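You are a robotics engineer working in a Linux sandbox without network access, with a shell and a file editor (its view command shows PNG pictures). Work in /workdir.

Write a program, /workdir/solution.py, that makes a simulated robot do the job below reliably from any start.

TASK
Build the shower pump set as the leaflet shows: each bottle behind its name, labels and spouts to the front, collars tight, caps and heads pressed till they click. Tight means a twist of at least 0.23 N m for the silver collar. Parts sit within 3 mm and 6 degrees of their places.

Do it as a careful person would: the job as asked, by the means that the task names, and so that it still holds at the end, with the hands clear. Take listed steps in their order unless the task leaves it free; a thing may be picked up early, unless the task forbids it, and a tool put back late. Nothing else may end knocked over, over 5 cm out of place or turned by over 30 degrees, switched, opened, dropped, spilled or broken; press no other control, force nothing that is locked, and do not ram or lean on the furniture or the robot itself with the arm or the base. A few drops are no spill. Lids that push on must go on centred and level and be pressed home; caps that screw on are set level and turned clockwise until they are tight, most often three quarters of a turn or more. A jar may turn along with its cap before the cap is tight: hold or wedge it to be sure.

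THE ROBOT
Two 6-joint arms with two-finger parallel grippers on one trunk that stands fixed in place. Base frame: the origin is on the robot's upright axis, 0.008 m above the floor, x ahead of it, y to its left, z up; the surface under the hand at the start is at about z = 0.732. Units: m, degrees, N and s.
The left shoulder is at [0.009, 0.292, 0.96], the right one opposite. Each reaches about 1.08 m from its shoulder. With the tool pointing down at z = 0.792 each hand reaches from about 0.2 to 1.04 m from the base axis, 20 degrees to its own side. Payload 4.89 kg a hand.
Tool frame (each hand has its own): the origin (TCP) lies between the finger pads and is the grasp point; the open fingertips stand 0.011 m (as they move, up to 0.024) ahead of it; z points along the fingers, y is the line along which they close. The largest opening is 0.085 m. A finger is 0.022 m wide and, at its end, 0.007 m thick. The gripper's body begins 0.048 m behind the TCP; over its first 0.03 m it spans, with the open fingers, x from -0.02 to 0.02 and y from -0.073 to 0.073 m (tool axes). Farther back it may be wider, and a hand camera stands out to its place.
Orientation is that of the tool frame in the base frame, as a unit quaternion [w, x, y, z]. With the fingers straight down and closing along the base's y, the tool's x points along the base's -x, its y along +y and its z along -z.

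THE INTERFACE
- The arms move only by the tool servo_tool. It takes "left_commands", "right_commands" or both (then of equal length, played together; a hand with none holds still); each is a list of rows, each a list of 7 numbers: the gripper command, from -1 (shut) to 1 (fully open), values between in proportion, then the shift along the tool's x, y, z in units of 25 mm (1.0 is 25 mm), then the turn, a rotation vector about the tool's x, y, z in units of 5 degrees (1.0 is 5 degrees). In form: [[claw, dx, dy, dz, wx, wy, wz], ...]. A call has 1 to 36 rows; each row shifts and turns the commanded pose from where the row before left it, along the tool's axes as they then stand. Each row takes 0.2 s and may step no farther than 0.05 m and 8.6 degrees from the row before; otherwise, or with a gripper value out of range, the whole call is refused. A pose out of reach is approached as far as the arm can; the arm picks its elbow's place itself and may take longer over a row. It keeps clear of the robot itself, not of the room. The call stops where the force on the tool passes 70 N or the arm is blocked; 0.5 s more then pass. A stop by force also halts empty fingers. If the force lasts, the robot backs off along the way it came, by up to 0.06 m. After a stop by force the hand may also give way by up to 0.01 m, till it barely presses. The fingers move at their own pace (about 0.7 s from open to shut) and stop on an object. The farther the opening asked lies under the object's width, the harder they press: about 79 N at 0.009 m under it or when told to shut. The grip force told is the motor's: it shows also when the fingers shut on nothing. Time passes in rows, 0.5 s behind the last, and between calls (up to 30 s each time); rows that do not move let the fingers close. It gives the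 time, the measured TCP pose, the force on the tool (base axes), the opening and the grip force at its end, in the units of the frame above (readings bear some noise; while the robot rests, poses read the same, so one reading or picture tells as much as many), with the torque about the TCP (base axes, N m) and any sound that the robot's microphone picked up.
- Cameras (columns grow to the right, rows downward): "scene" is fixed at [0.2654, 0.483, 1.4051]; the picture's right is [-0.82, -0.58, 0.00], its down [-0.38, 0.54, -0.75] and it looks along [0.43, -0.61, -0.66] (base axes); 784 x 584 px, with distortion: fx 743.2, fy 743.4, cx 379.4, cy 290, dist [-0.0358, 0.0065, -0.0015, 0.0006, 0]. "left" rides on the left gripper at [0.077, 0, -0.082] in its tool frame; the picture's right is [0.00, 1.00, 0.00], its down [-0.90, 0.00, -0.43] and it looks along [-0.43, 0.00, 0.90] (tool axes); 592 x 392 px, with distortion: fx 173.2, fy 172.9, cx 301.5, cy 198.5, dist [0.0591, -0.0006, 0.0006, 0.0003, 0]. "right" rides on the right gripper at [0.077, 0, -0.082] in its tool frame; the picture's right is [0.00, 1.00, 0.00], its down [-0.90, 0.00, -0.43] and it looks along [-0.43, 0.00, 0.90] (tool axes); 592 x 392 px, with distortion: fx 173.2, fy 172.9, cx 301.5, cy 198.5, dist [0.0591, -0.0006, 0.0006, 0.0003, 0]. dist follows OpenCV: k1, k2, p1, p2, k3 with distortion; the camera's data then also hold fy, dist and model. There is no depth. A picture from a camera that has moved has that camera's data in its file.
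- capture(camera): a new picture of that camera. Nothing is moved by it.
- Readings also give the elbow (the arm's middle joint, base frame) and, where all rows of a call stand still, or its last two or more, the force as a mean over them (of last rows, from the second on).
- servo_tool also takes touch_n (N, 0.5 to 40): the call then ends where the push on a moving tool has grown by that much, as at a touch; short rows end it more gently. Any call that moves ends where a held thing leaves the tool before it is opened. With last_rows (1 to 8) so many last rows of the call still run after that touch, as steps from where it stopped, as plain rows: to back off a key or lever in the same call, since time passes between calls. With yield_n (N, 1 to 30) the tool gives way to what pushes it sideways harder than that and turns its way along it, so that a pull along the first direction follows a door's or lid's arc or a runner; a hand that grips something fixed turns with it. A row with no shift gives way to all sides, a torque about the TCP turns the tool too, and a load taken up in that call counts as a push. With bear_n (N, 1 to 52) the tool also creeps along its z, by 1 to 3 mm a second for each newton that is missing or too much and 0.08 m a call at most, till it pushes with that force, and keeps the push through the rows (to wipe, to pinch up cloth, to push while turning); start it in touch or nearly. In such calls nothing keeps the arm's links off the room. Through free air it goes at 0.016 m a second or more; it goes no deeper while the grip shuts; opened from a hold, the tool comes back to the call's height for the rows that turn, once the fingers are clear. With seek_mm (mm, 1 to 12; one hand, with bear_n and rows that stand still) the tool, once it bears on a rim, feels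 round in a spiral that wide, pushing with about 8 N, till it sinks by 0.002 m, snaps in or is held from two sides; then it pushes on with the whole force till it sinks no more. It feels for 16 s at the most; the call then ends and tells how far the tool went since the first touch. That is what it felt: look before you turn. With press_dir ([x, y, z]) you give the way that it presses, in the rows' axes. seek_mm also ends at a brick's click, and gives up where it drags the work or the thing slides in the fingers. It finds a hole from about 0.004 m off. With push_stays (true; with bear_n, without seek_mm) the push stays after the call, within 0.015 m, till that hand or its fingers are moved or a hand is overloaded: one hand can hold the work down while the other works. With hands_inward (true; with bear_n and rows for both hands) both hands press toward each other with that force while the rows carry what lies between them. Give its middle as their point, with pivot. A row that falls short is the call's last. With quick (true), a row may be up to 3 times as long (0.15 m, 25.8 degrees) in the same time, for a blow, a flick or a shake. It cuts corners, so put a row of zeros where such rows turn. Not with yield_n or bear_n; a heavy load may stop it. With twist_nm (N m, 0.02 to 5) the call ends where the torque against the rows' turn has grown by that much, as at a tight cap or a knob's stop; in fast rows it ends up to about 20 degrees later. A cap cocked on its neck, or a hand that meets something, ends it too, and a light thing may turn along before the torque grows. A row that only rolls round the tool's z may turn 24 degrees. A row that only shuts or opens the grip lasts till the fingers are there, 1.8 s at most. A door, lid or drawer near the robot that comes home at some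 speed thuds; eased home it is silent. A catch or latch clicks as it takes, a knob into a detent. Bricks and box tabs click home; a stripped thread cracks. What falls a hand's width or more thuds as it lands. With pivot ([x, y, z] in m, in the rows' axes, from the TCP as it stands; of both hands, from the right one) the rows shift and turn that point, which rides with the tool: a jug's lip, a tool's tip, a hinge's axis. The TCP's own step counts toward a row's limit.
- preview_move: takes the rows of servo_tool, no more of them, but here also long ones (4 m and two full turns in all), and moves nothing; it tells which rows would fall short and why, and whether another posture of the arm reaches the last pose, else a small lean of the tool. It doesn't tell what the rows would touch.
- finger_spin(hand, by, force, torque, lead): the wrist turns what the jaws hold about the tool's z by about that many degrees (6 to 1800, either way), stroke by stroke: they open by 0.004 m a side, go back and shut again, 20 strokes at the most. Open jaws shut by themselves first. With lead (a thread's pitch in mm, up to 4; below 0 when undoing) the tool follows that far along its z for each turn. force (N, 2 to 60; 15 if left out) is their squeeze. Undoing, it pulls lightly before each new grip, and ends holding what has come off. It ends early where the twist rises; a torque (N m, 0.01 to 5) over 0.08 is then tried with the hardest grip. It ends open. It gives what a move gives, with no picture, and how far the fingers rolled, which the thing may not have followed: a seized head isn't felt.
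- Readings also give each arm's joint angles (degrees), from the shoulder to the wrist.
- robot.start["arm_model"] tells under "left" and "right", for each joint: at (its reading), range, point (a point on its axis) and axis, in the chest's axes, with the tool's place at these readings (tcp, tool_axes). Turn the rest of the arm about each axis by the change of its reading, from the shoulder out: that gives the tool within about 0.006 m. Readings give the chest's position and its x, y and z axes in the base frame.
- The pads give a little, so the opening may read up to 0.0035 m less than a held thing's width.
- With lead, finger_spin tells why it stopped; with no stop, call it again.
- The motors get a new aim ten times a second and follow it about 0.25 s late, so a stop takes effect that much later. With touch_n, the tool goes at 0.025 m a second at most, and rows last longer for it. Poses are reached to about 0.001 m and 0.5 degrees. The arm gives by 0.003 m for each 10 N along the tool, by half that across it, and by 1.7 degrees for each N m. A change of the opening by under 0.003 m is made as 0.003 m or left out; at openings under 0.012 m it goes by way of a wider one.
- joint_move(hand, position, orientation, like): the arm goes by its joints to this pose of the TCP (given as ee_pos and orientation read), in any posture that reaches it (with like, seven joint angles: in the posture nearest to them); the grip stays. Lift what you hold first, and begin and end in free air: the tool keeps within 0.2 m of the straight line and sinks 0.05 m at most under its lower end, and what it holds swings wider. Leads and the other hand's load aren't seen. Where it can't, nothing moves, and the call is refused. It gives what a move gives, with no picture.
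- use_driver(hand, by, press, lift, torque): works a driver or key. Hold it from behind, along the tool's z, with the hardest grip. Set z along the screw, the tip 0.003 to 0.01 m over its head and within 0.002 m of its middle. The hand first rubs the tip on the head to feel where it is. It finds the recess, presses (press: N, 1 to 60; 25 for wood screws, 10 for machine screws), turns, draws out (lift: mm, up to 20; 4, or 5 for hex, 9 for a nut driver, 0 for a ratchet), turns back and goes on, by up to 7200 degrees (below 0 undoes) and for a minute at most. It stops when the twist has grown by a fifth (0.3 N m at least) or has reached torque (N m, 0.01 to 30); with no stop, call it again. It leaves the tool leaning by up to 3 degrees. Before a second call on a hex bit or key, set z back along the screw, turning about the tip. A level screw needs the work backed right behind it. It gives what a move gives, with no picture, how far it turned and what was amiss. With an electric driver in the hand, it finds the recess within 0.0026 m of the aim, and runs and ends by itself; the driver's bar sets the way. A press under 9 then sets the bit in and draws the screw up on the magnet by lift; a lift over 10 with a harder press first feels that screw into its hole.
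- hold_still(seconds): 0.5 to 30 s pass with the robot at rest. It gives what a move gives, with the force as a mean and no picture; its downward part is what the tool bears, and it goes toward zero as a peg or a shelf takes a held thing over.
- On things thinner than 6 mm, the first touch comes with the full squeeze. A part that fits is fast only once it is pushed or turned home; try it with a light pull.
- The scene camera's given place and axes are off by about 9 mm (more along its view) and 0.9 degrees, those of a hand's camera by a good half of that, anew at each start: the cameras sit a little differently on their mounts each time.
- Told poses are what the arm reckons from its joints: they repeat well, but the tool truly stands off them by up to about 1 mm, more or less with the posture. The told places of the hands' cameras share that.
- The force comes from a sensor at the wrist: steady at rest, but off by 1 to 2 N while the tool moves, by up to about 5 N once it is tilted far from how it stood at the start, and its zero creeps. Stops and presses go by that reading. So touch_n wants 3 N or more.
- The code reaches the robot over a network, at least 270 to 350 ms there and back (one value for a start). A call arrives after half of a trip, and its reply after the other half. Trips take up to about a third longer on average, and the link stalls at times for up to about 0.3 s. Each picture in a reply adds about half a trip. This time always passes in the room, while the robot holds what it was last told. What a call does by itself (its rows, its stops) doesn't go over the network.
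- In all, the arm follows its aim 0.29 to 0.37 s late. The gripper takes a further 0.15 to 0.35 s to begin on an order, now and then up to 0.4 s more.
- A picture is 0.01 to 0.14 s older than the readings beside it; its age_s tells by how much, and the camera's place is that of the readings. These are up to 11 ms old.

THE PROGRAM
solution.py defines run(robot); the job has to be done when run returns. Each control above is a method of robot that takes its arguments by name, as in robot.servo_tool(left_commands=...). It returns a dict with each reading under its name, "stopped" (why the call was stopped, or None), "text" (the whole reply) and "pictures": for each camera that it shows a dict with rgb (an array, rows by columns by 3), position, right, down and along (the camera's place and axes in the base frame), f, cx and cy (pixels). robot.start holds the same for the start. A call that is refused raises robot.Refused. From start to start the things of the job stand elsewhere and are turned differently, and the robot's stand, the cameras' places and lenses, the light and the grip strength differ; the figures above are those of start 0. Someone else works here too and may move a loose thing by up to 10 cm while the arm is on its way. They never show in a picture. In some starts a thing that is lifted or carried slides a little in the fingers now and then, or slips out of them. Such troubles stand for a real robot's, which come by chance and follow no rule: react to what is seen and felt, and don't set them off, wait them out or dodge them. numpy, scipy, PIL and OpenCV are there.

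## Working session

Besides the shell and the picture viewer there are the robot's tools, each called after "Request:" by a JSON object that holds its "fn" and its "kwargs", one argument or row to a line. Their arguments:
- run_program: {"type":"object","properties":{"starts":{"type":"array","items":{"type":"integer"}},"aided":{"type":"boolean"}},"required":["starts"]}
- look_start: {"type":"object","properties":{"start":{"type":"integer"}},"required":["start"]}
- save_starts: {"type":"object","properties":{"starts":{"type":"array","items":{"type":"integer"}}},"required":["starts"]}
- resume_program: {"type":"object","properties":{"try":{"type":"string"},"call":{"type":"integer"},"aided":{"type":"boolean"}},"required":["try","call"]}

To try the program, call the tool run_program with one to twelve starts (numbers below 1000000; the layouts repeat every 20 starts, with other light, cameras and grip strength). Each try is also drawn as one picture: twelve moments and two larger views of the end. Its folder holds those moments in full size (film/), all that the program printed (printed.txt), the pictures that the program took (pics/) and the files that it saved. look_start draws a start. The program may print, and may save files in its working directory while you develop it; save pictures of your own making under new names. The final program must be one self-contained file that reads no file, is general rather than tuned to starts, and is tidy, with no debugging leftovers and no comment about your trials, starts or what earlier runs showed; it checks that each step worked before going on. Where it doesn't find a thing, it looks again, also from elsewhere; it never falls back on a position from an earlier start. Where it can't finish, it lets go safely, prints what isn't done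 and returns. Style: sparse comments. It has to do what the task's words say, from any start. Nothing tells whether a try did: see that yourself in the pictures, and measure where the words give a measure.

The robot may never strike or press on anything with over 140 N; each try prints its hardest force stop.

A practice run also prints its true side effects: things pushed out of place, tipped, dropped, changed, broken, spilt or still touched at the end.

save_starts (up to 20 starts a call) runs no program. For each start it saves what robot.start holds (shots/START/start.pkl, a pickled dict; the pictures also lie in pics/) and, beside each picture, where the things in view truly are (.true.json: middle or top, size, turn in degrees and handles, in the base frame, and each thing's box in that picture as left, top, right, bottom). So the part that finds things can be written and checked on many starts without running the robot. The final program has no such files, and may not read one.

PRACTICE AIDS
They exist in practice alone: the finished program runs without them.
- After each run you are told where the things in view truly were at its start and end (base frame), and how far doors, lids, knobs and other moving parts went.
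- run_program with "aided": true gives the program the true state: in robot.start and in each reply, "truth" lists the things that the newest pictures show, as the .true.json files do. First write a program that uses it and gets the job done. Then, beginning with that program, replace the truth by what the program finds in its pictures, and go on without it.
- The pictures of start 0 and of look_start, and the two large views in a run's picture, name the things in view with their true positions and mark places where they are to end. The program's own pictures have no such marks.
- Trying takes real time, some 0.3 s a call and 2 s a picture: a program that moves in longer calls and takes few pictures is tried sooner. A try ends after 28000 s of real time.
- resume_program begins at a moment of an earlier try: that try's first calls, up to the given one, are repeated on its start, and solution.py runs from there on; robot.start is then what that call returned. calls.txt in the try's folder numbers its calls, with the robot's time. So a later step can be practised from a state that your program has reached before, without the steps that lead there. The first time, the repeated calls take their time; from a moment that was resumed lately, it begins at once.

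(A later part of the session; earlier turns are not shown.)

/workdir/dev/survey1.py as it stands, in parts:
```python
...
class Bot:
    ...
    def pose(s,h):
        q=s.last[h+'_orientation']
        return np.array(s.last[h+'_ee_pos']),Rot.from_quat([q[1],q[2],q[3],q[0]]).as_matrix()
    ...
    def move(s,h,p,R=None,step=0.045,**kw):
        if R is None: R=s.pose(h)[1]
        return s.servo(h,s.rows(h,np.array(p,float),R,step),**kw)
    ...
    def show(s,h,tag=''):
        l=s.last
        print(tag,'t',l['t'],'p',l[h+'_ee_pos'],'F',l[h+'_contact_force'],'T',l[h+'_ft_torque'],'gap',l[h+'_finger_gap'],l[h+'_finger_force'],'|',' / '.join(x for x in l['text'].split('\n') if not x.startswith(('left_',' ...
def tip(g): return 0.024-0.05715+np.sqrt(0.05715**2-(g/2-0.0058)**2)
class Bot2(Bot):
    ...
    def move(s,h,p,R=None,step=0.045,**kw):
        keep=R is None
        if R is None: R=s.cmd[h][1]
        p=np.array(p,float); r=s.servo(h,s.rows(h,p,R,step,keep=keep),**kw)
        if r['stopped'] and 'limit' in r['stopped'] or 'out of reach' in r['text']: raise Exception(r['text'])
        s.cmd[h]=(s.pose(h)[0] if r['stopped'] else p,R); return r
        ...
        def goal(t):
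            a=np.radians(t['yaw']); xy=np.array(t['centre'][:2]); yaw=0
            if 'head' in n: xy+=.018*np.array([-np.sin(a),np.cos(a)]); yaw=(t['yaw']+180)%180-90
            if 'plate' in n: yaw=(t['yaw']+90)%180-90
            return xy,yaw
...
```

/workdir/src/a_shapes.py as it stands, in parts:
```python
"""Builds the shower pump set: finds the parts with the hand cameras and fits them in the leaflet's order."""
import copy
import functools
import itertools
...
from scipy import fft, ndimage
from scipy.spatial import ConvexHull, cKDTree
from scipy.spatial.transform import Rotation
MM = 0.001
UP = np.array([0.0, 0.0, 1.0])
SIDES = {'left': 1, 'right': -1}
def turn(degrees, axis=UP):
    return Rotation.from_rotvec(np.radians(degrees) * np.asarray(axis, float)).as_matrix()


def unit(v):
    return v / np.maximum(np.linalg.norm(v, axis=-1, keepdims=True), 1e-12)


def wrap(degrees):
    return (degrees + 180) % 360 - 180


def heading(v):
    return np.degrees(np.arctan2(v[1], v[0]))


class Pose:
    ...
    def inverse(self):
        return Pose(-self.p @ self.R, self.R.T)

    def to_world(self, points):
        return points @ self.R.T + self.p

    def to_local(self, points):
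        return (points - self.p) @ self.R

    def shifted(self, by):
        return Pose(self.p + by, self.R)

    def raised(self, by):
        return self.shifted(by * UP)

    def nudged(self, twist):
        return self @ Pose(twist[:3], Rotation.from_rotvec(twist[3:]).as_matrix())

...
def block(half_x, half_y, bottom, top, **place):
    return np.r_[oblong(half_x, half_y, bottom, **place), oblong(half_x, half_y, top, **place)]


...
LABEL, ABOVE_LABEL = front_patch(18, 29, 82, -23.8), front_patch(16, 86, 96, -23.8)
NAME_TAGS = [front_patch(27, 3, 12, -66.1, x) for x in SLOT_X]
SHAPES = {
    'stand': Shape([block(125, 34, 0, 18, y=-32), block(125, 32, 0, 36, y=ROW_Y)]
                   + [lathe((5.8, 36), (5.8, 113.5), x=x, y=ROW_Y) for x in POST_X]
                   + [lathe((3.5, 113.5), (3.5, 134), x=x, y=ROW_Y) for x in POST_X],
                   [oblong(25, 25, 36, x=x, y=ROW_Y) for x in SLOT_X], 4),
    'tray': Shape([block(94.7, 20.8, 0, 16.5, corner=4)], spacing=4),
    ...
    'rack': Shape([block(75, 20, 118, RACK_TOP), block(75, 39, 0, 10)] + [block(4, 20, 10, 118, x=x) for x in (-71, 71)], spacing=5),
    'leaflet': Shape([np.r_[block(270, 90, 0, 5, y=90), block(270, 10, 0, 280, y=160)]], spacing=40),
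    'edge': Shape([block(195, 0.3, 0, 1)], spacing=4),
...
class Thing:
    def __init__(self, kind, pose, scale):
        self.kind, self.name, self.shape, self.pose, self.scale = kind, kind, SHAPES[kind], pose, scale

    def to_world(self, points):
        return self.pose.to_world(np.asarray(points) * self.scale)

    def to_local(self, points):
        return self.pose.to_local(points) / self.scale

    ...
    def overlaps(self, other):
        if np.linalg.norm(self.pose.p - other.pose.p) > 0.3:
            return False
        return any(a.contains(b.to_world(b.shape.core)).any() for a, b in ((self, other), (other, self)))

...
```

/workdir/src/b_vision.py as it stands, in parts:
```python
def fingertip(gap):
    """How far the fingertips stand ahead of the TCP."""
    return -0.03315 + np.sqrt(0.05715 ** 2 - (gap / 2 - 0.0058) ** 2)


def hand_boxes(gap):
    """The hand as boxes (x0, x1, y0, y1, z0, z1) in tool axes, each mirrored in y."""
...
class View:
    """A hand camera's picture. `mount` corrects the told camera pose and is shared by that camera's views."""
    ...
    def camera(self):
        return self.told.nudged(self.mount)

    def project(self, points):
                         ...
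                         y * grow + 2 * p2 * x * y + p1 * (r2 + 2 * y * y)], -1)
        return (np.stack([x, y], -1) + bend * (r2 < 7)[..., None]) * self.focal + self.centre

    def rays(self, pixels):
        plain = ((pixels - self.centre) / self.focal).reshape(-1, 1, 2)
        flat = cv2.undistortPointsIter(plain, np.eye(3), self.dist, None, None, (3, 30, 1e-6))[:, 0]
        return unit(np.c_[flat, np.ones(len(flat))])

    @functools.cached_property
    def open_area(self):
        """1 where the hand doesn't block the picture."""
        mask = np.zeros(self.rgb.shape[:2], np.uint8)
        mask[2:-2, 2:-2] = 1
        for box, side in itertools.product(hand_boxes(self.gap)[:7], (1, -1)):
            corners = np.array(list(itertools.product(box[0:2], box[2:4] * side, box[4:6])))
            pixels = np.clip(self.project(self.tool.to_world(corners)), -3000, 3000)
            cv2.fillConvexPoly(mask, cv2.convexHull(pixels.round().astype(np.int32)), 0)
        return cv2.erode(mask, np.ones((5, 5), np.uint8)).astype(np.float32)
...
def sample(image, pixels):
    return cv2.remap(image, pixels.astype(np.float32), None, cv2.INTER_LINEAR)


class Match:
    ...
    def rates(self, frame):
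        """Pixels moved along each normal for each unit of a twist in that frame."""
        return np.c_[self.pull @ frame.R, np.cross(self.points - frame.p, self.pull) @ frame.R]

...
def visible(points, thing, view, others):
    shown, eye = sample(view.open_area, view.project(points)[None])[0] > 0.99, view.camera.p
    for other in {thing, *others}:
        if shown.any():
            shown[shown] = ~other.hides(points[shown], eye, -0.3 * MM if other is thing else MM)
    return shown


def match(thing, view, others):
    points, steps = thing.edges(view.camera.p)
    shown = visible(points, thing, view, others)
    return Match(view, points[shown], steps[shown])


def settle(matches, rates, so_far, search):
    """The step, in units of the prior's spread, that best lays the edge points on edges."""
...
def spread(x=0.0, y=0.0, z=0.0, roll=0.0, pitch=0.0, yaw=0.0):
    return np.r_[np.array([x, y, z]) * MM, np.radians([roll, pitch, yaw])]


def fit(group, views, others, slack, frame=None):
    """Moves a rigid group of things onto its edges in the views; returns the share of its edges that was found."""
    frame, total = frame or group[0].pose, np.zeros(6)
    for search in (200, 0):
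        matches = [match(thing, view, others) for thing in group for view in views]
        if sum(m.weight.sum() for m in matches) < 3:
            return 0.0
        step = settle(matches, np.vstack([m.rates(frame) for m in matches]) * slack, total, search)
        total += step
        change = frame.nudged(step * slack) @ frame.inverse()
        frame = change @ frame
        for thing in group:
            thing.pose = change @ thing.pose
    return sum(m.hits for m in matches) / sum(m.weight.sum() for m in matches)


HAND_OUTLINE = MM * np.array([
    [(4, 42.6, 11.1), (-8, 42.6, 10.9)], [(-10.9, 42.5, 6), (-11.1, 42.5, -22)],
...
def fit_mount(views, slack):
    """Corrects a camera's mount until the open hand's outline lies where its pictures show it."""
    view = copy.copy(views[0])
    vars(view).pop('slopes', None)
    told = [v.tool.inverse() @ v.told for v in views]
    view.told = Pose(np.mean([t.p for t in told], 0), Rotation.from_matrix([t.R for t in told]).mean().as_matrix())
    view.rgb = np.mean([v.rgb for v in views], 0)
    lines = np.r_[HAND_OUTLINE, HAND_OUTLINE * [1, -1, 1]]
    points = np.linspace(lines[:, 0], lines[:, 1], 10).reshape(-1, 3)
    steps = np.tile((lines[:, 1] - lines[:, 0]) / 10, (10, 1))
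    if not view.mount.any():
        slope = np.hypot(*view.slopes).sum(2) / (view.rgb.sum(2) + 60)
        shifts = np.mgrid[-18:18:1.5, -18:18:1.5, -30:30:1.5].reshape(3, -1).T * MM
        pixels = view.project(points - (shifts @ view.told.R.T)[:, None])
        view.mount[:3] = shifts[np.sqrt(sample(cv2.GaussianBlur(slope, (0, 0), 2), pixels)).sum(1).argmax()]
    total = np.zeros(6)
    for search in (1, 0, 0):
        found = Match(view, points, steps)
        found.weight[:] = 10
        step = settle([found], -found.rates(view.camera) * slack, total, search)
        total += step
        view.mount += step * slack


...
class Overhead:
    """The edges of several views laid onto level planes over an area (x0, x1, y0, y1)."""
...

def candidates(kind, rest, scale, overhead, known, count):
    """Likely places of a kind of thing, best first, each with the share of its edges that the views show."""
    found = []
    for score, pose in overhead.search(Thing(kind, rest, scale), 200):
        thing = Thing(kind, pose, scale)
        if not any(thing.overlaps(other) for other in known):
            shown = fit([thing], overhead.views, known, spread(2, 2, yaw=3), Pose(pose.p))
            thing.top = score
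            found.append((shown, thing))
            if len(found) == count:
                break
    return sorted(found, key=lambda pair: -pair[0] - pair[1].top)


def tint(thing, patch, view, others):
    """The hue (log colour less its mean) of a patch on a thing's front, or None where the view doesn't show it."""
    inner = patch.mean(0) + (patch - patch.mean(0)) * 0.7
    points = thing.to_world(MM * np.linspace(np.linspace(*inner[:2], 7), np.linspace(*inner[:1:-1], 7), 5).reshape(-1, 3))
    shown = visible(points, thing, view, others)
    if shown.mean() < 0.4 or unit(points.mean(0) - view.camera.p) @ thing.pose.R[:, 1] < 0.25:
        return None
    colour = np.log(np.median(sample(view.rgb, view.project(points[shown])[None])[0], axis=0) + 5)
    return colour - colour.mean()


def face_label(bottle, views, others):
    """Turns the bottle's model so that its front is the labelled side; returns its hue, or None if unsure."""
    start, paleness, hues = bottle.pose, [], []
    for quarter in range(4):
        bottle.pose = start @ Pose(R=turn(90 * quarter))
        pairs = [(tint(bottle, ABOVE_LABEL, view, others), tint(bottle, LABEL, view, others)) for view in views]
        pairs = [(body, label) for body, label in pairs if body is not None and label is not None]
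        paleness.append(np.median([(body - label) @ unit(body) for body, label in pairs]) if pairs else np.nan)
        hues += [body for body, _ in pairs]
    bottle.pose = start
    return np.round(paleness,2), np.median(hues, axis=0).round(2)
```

View /workdir/pics/m.png

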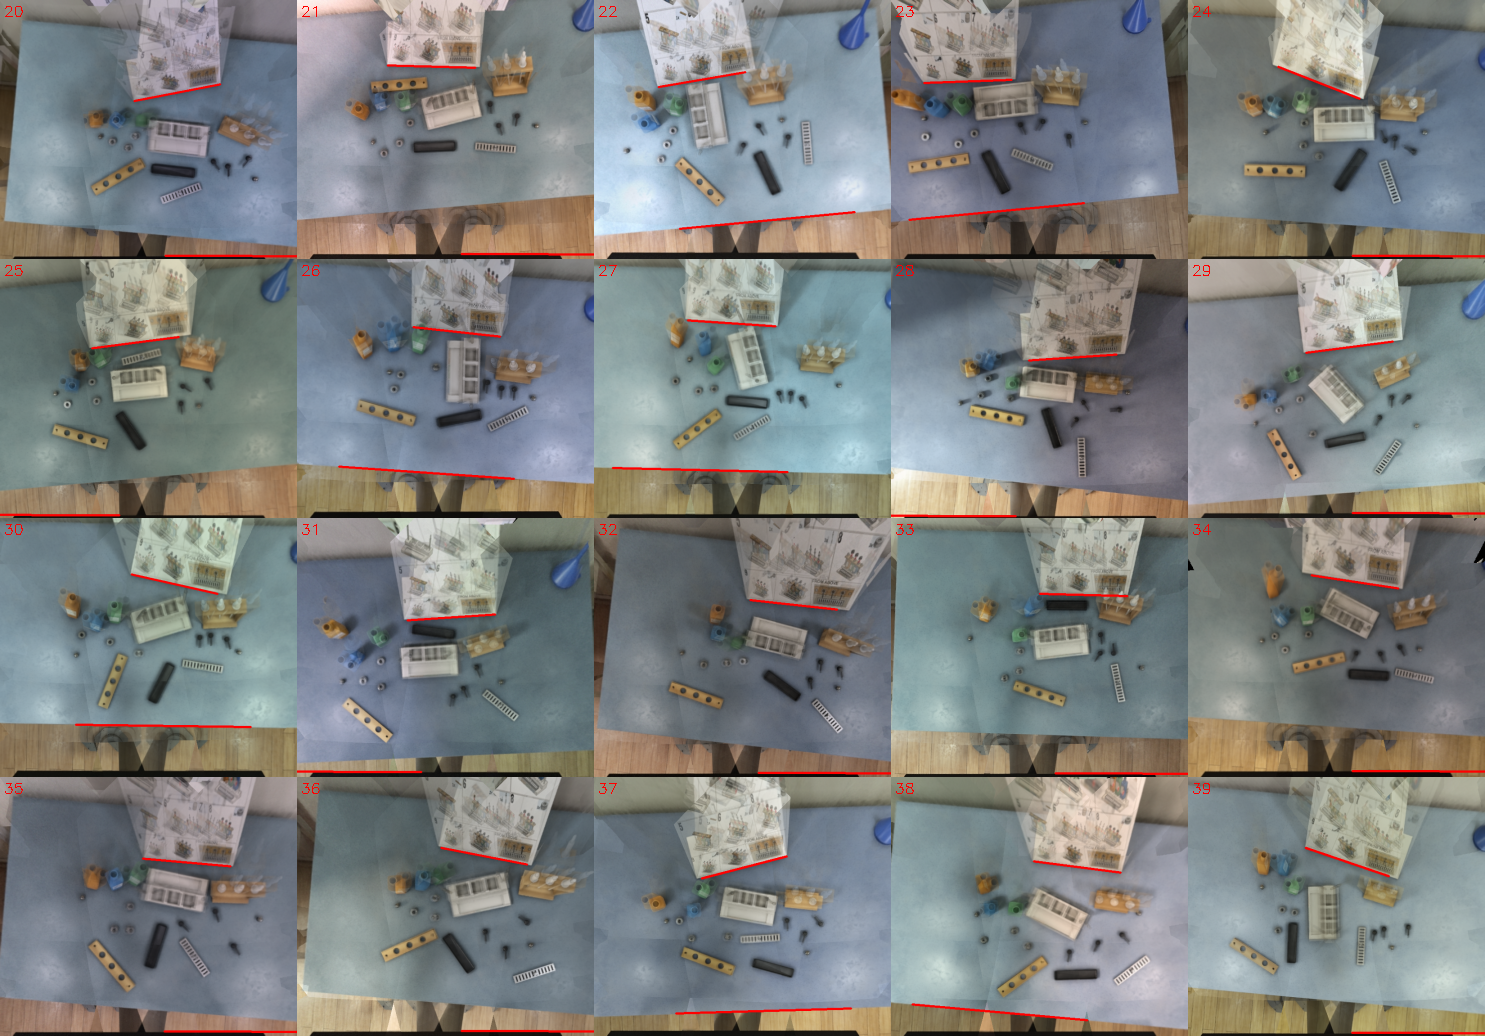

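```bash
cd /workdir && python - <<'E'
s=open('src/a_shapes.py').read()
s=s.replace("""np.r_[block(270, 90, 0, 5, y=90), block(270, 10, 0, 280, y=160)]], spacing=40""","""np.r_[block(195, 85, 0, 5, y=85), block(195, 10, 0, 255, y=155)]], spacing=20""")
s=s.replace("import copy\n","import collections\nimport copy\n").replace("import ConvexHull, cKDTree","import ConvexHull")
s=s.replace("""        self.kind, self.name, self.shape, self.pose, self.scale = kind, kind, SHAPES[kind], pose, scale
""","""        self.kind, self.shape, self.pose, self.scale = kind, SHAPES[kind], pose, scale
        self.colours = collections.defaultdict(list)
""")
s+='''

def place(group, pose):
    """Moves a group of things as one, so that the first has this pose."""
    change = pose @ group[0].pose.inverse()
    for thing in group:
        thing.pose = change @ thing.pose
        thing.pose.R = Rotation.from_matrix(thing.pose.R).as_matrix()
'''
open('src/a_shapes.py','w').write(s)

s=open('src/b_vision.py').read()
a=s.index("    def rays("); b=s.index("    @functools.cached_property\n    def open_area")
s=s[:a]+s[b:]
a=s.index("def fit(group"); b=s.index("HAND_OUTLINE =")
s=s[:a]+'''def fit(group, views, others, slack, frame=None):
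    """Lays a rigid group onto its edges in the views; returns the share of edges found and the first thing's pose."""
    others, group = [thing for thing in others if thing not in group], [copy.copy(thing) for thing in group]
    frame, total = frame or group[0].pose, np.zeros(6)
    for search in (200, 0):
        matches = [match(thing, view, others + group) for thing in group for view in views]
        if sum(m.weight.sum() for m in matches) < 3:
            return 0.0, group[0].pose
        step = settle(matches, np.vstack([m.rates(frame) for m in matches]) * slack, total, search)
        total += step
        place(group, frame.nudged(step * slack) @ frame.inverse() @ group[0].pose)
        frame = frame.nudged(step * slack)
    return sum(m.hits for m in matches) / sum(m.weight.sum() for m in matches), group[0].pose


'''+s[b:]
a=s.index("def candidates("); b=s.index("def tint(")
s=s[:a]+'''def sightings(group, overhead, others, count):
    """Likely poses of a group that keeps its height and lean, best first, each with the share of edges found."""
    group, found = [copy.copy(thing) for thing in group], []
    for score, pose in overhead.search(group[0], 400):
        place(group, pose)
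        if len(found) < count and not any(group[0].overlaps(other) for other in others):
            shown, pose = fit(group, overhead.views, others, spread(2, 2, yaw=3), Pose(pose.p))
            found.append((shown + score, shown, pose))
    return [entry[1:] for entry in sorted(found, key=lambda entry: -entry[0])]


def straight_edge(views, area, z, scales):
    """The longest clear edge in an area, as a pose that faces the robot and a scale."""
    overhead = Overhead(views, area)
    (_, pose), scale = max(((overhead.search(Thing('edge', Pose(z * UP), scale), 1)[0], scale) for scale in scales),
                           key=lambda entry: entry[0][0] * entry[1] ** 0.6)
    return Pose(pose.p, turn(pose.yaw % 180 - 180)), scale


'''+s[b:]
a=s.index("def tint(")
s=s[:a]+'''def tint(thing, patch, view, others):
    """The hue (log colour less its mean) of a patch on a thing, or None where the view doesn't show it."""
    inner = patch.mean(0) + (patch - patch.mean(0)) * 0.7
    points = thing.to_world(MM * np.linspace(np.linspace(*inner[:2], 7), np.linspace(*inner[:1:-1], 7), 5).reshape(-1, 3))
    outward = thing.pose.R @ unit(np.cross(patch[1] - patch[0], patch[2] - patch[1]))
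    if unit(view.camera.p - points.mean(0)) @ outward < 0.25:
        return None
    shown = visible(points, thing, view, others)
    if shown.mean() < 0.4:
        return None
    colour = np.log(np.median(sample(view.rgb, view.project(points[shown])[None])[0], axis=0) + 5)
    return colour - colour.mean()


def note_colours(things, view):
    """Keeps the hues of the stand's names and of the bottles, and how pale each side of a bottle is."""
    for thing in things:
        if thing.kind == 'stand':
            for slot, tag in enumerate(NAME_TAGS):
                hue = tint(thing, tag, view, things)
                if hue is not None:
                    thing.colours[slot].append(hue[0] - hue[2])
        if thing.kind == 'bottle':
            for yaw in range(0, 360, 90):
                body, label = (tint(thing, patch @ turn(yaw), view, things) for patch in (ABOVE_LABEL, LABEL))
                if body is not None and label is not None:
                    thing.colours[yaw].append((body - label) @ unit(body))
                    thing.colours['body'].append(body[0] - body[2])


def label_turn(bottle):
    """The turn that brings the label to the front: the palest side, or one not yet seen if none is pale."""
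    return max(range(0, 360, 90), key=lambda yaw: np.median(bottle.colours[yaw] or 0.1))
'''
open('src/b_vision.py','w').write(s)
E
cat > src/c_arm.py <<'E'


# Moving

DOWN = np.diag([-1.0, 1.0, -1.0])
WIDE = 0.085


class Trouble(Exception):
    """A step failed in a way that another attempt may put right."""


def upright(position, yaw):
    return Pose(position, turn(yaw) @ DOWN)


def tool_yaw(tool):
    return heading(tool.R[:, 1]) - 90


class Arm:
    def __init__(self, robot, name, readings):
        self.robot, self.name, self.side, self.readings = robot, name, SIDES[name], readings
        self.base = np.add(readings['chest position'], readings['arm_model'][name]['point'][0])
        self.opening, self.mount, self.load = WIDE, np.zeros(6), []

    def read(self, key):
        return np.array(self.readings[f'{self.name}_{key}'])

    @property
    def pose(self):
        return Pose(self.read('ee_pos'), Rotation.from_quat(np.roll(self.read('orientation'), -1)).as_matrix())

    def look(self):
        picture = self.robot.capture(camera=self.name)['pictures'][self.name]
        return View(picture, self.mount, self.pose, self.read('finger_gap'))

    def posture(self, tool):
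        """How much higher the tool could go (below 0 if out of reach), the arm's heading and the wrist's roll."""
        wrist = tool.p - 0.242 * tool.R[:, 2] - self.base
        azimuth = np.arctan2(wrist[1], wrist[0]) + self.side * np.arcsin(min(0.1333 / np.hypot(*wrist[:2]), 1))
        outward = np.array([np.cos(azimuth), np.sin(azimuth), 0])
        link = unit(tool.R[:, 2] @ outward * UP - tool.R[2, 2] * outward)
        joint = wrist - 0.0997 * link
        highest = np.sqrt(max(0.8 ** 2 - (joint @ outward) ** 2, 0))
        headroom = highest - joint[2] if abs(joint[2]) < highest and joint @ outward > 0.15 else -1.0
        return headroom, np.degrees(azimuth), heading(-link @ tool.R)

    def strain(self, tool, rise):
        """The cost of working at a pose that is left by rising that far."""
        headroom, _, roll = self.posture(tool)
        return np.inf if headroom < rise or abs(roll) > 160 else 30 * max(rise + 0.12 - headroom, 0)

    def line(self, start, end, fractions):
        """Poses between two others, turning the way that doesn't wind the wrist past its stop."""
        ends = []
        for tool in (start, end):
            _, azimuth, roll = self.posture(tool)
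            lean = unit(np.cross(tool.R[:, 2], UP)) * np.arccos(np.clip(-tool.R[2, 2], -1, 1))
            yaw = tool_yaw(Pose(R=Rotation.from_rotvec(-lean).as_matrix() @ tool.R))
            ends.append(np.r_[tool.p, lean, azimuth + roll + wrap(yaw - azimuth - roll)])
        between = ends[0] + np.outer(fractions, ends[1] - ends[0])
        return [Pose(v[:3], Rotation.from_rotvec(v[3:6]).as_matrix() @ turn(v[6]) @ DOWN) for v in between]

    def span(self, start, end):
        """The least number of rows from one pose to another."""
        first = start.inverse() @ self.line(start, end, [0.1])[0]
        return 10 * max(np.linalg.norm(first.p) / 0.045, Rotation.from_matrix(first.R).magnitude() / np.radians(7.5))

    def leg(self, start, end, pace=1.0):
        """Poses a row apart that ease away from the start and in to the end."""
        rows = np.arange(np.ceil(self.span(start, end) / pace + 1)) + 0.5
        speed = np.minimum(np.minimum(rows, rows[::-1]), 1.5)
        return self.line(start, end, speed.cumsum() / speed.sum())

    def row(self, shift=(0, 0, 0), degrees=(0, 0, 0)):
        return np.r_[np.clip(2 * self.opening / WIDE - 1, -1, 1), np.divide(shift, 0.025), np.divide(degrees, 5)].tolist()

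    def rows(self, path):
        poses = [self.pose]
        for pose in path:
            count = int(self.span(poses[-1], pose) / 1.08) + 1
            poses += self.line(poses[-1], pose, np.arange(1, count + 1) / count)
        steps = [a.inverse() @ b for a, b in zip(poses, poses[1:])]
        return [self.row(step.p, Rotation.from_matrix(step.R).as_rotvec(degrees=True)) for step in steps]

    def servo(self, rows, **limits):
        """Plays the rows; returns whether one of the limits ended them."""
        for first in range(0, len(rows), 36):
            before = self.pose
            reply = self.robot.servo_tool(**{f'{self.name}_commands': rows[first:first + 36]}, **limits)
            self.readings.update({'heard': None, **reply})
            stopped = reply['stopped'] or ''
            if self.load:
                place(self.load, self.pose @ before.inverse() @ self.load[0].pose)
            if 'left the tool' in stopped:
                self.load = []
                raise Trouble('the part slipped out')
            if 'out of reach' in reply['text'] or 'passed its limit' in stopped or stopped and not limits:
                raise Trouble(stopped or 'a pose was out of reach')
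            if stopped:
                return True
        return False

    def go(self, pose, pace=0.6):
        self.servo(self.rows(self.leg(self.pose, pose, pace)))

    def feel(self, pose, step=2.5 * MM, force=5):
        """Moves slowly to a pose; returns whether a touch ended the move."""
        count = int(np.linalg.norm(pose.p - self.pose.p) / step) + 1
        return self.servo(self.rows(self.line(self.pose, pose, np.arange(1, count + 1) / count)), touch_n=force)

    def grip(self, opening):
        self.opening = max(opening, 0)
        self.servo([self.row()])

    def align(self, goal, point, room):
        """Brings a point of the tool over its place at the goal, sinking by up to `room` to take up the joints' play."""
        for _ in range(6):
            here = self.pose.to_world(point)
            error, twist = (goal.to_world(point) - here)[:2], wrap(tool_yaw(goal) - tool_yaw(self.pose))
            if np.linalg.norm(error) < 0.3 * MM and abs(twist) < 0.2:
                break
            sink = np.clip(room, 0, 2 * MM)
            room -= sink
            self.servo(self.rows([Pose(here + [*(0.9 * error), -sink], turn(0.9 * twist)) @ self.pose.shifted(-here)]))
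E
cat > src/d_plan.py <<'E'


# Planning

Grip = collections.namedtuple('Grip', 'width tips squeeze yaws y', defaults=(range(0, 360, 15), 0))
GRIPS = {
    'stand': Grip(7.2, 25, 10, (0, 180), 5.5),
    'tray': Grip(41.6, 8, 3, (0, 180)),
    'grate': Grip(13.6, 9, 5),
    'bottle': Grip(23.8, 106, 5),
    'plate': Grip(46, 2, 6, (0, 180)),
    'cap': Grip(18.6, 3.5, 9),
    'pump': Grip(14, 9, 4),
    'collar': Grip(31.6, 5, 6),
    'head': Grip(21.6, 4, 7, (70, 80, 90, 100, 110, 250, 260, 270, 280, 290)),
}
PLAY = 10 * MM
HEADWAY = 20 * MM


def width(thing):
    return GRIPS[thing.kind].width * MM * thing.scale


def grasps(thing):
    """Tool poses in the thing's frame, each with the cost of its lean."""
    grip = GRIPS[thing.kind]
    for yaw, lean in itertools.product(grip.yaws, [0] if thing.kind == 'collar' else range(-40, 41, 10)):
        corner = 8 * np.cos(np.radians(lean)) + 11 * np.sin(np.radians(abs(lean)))
        pad = Pose(np.array([0, grip.y * thing.scale, grip.tips * thing.scale + corner]) * MM,
                   turn(yaw) @ DOWN @ turn(lean, (0, 1, 0)))
        yield abs(lean / 10) ** 1.4, pad @ Pose((8 * MM - fingertip(width(thing))) * UP)


def hand_points(gap):
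    """Points on the fingers and on the rest of the hand."""
    clouds = []
    for k, box in enumerate(hand_boxes(gap).reshape(-1, 3, 2)):
        spacing = (4 if k < 2 else 8 if k < 10 else 16) * MM
        grid = np.array(list(itertools.product(*(np.linspace(a, b, int((b - a) / spacing) + 2) for a, b in box))))
        grid = grid[np.isclose(grid[:, :, None], box).any((1, 2))]
        clouds.append(np.r_[grid, grid * [1, -1, 1]])
    return np.vstack(clouds[:2]), np.vstack(clouds[2:])


def cloud(things):
    return np.vstack([np.zeros((0, 3))] + [thing.to_world(thing.shape.points) for thing in things])


class Clutter:
    """A height map of things on the table, widened by each of several margins."""
    STEP, ORIGIN, SIZE = 2 * MM, np.array([0.1, -0.9]), (650, 900)
    MARGINS, COSTS = (1, 2, 3, 5, 9), np.array([np.inf, 12, 4, 2, 0.7])

    def __init__(self, things, table):
        heights = np.full(self.SIZE, table, np.float32)
        for thing in things:
            for piece in thing.shape.pieces:
                hull = ConvexHull(thing.to_world(piece))
                (i0, j0), (i1, j1) = self.cells(hull.min_bound), self.cells(hull.max_bound)
                xy = self.ORIGIN + np.dstack(np.mgrid[i0:i1 + 1, j0:j1 + 1]) * self.STEP
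                rim, roof = ConvexHull(hull.points[:, :2]).equations, hull.equations[hull.equations[:, 2] > 0.2]
                inside = (xy @ rim[:, :2].T + rim[:, 2]).max(2) < 0
                top = (-(xy @ roof[:, :2].T + roof[:, 3]) / roof[:, 2]).min(2)
                heights[i0:i1 + 1, j0:j1 + 1] = np.maximum(heights[i0:i1 + 1, j0:j1 + 1], top * inside)
        discs = [cv2.getStructuringElement(cv2.MORPH_ELLIPSE, (2 * margin + 1,) * 2) for margin in self.MARGINS]
        self.maps = np.array([cv2.dilate(heights, disc) for disc in discs])

    def cells(self, points):
        return np.clip(np.round((points[..., :2] - self.ORIGIN) / self.STEP), 0, np.subtract(self.SIZE, 1)).astype(int)

    def depths(self, points):
        """For each margin, how far the points have to rise to be clear."""
        i, j = self.cells(points).T
        return (self.maps[:, i, j] - points[:, 2]).max(1)

    def rise(self, points):
        return max(self.depths(points)[-1] + HEADWAY, 0)

    def crowding(self, points):
        return self.COSTS[self.depths(points) > 0].sum()


def cheapest(options, extra):
    """Of (cost, option) pairs, the option whose cost plus its extra cost is least, or None if none can be done."""
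    best, choice = np.inf, None
    for cost, option in sorted(options, key=lambda pair: pair[0]):
        if cost >= best:
            break
        cost += extra(option)
        if cost < best:
            best, choice = cost, option
    return choice


def route(arm, end, clutter, cruise, pace):
    """A path that rises, crosses over the clutter no lower than `cruise` where reach allows, and sinks to the end."""
    start = arm.pose
    points = np.vstack([*hand_points(max(arm.opening, arm.read('finger_gap'))), start.to_local(cloud(arm.load))])

    @functools.cache
    def crossing(via):
        path = [start] + (arm.leg(start, via, pace) + arm.leg(via, end, pace) if via else arm.leg(start, end, pace))
        floor, ceiling = [], []
        for pose in path:
            away = min(np.linalg.norm((pose.p - other.p)[:2]) + 0.05 * np.linalg.norm(pose.R - other.R) for other in (start, end))
            floor.append(pose.p[2] + HEADWAY + clutter.depths(pose.to_world(points))[min(int(away / 0.012) + 1, 4)])
            ceiling.append(pose.p[2] + arm.posture(pose.raised(min(floor[-1] - pose.p[2], 0)))[0] + HEADWAY / 2)
        if any(np.greater(floor, ceiling)):
            return np.inf, None
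        level = max(*floor, cruise)
        return 200 * (level - cruise), [Pose([*pose.p[:2], min(max(pose.p[2], level), top)], pose.R) for pose, top in zip(path, ceiling)]

    shifts = [0 * UP] + [turn(yaw)[:, 0] * 0.12 for yaw in range(0, 360, 45)]
    vias = [Pose(p + shift, R) for p in np.linspace(start.p, end.p, 3) for shift in shifts for R in (start.R, end.R)]
    options = [(arm.span(start, end), False)] + [(arm.span(start, via) + arm.span(via, end) + 5, via) for via in vias]
    via = cheapest(options, lambda via: crossing(via)[0])
    if via is None:
        raise Trouble('there is no clear way')
    path = crossing(via)[1]
    return arm.leg(start, path[0], 0.7 * pace) + path + path[-1:] + arm.leg(path[-1], end, 0.7 * pace)
E
```

```text
(no output)
```

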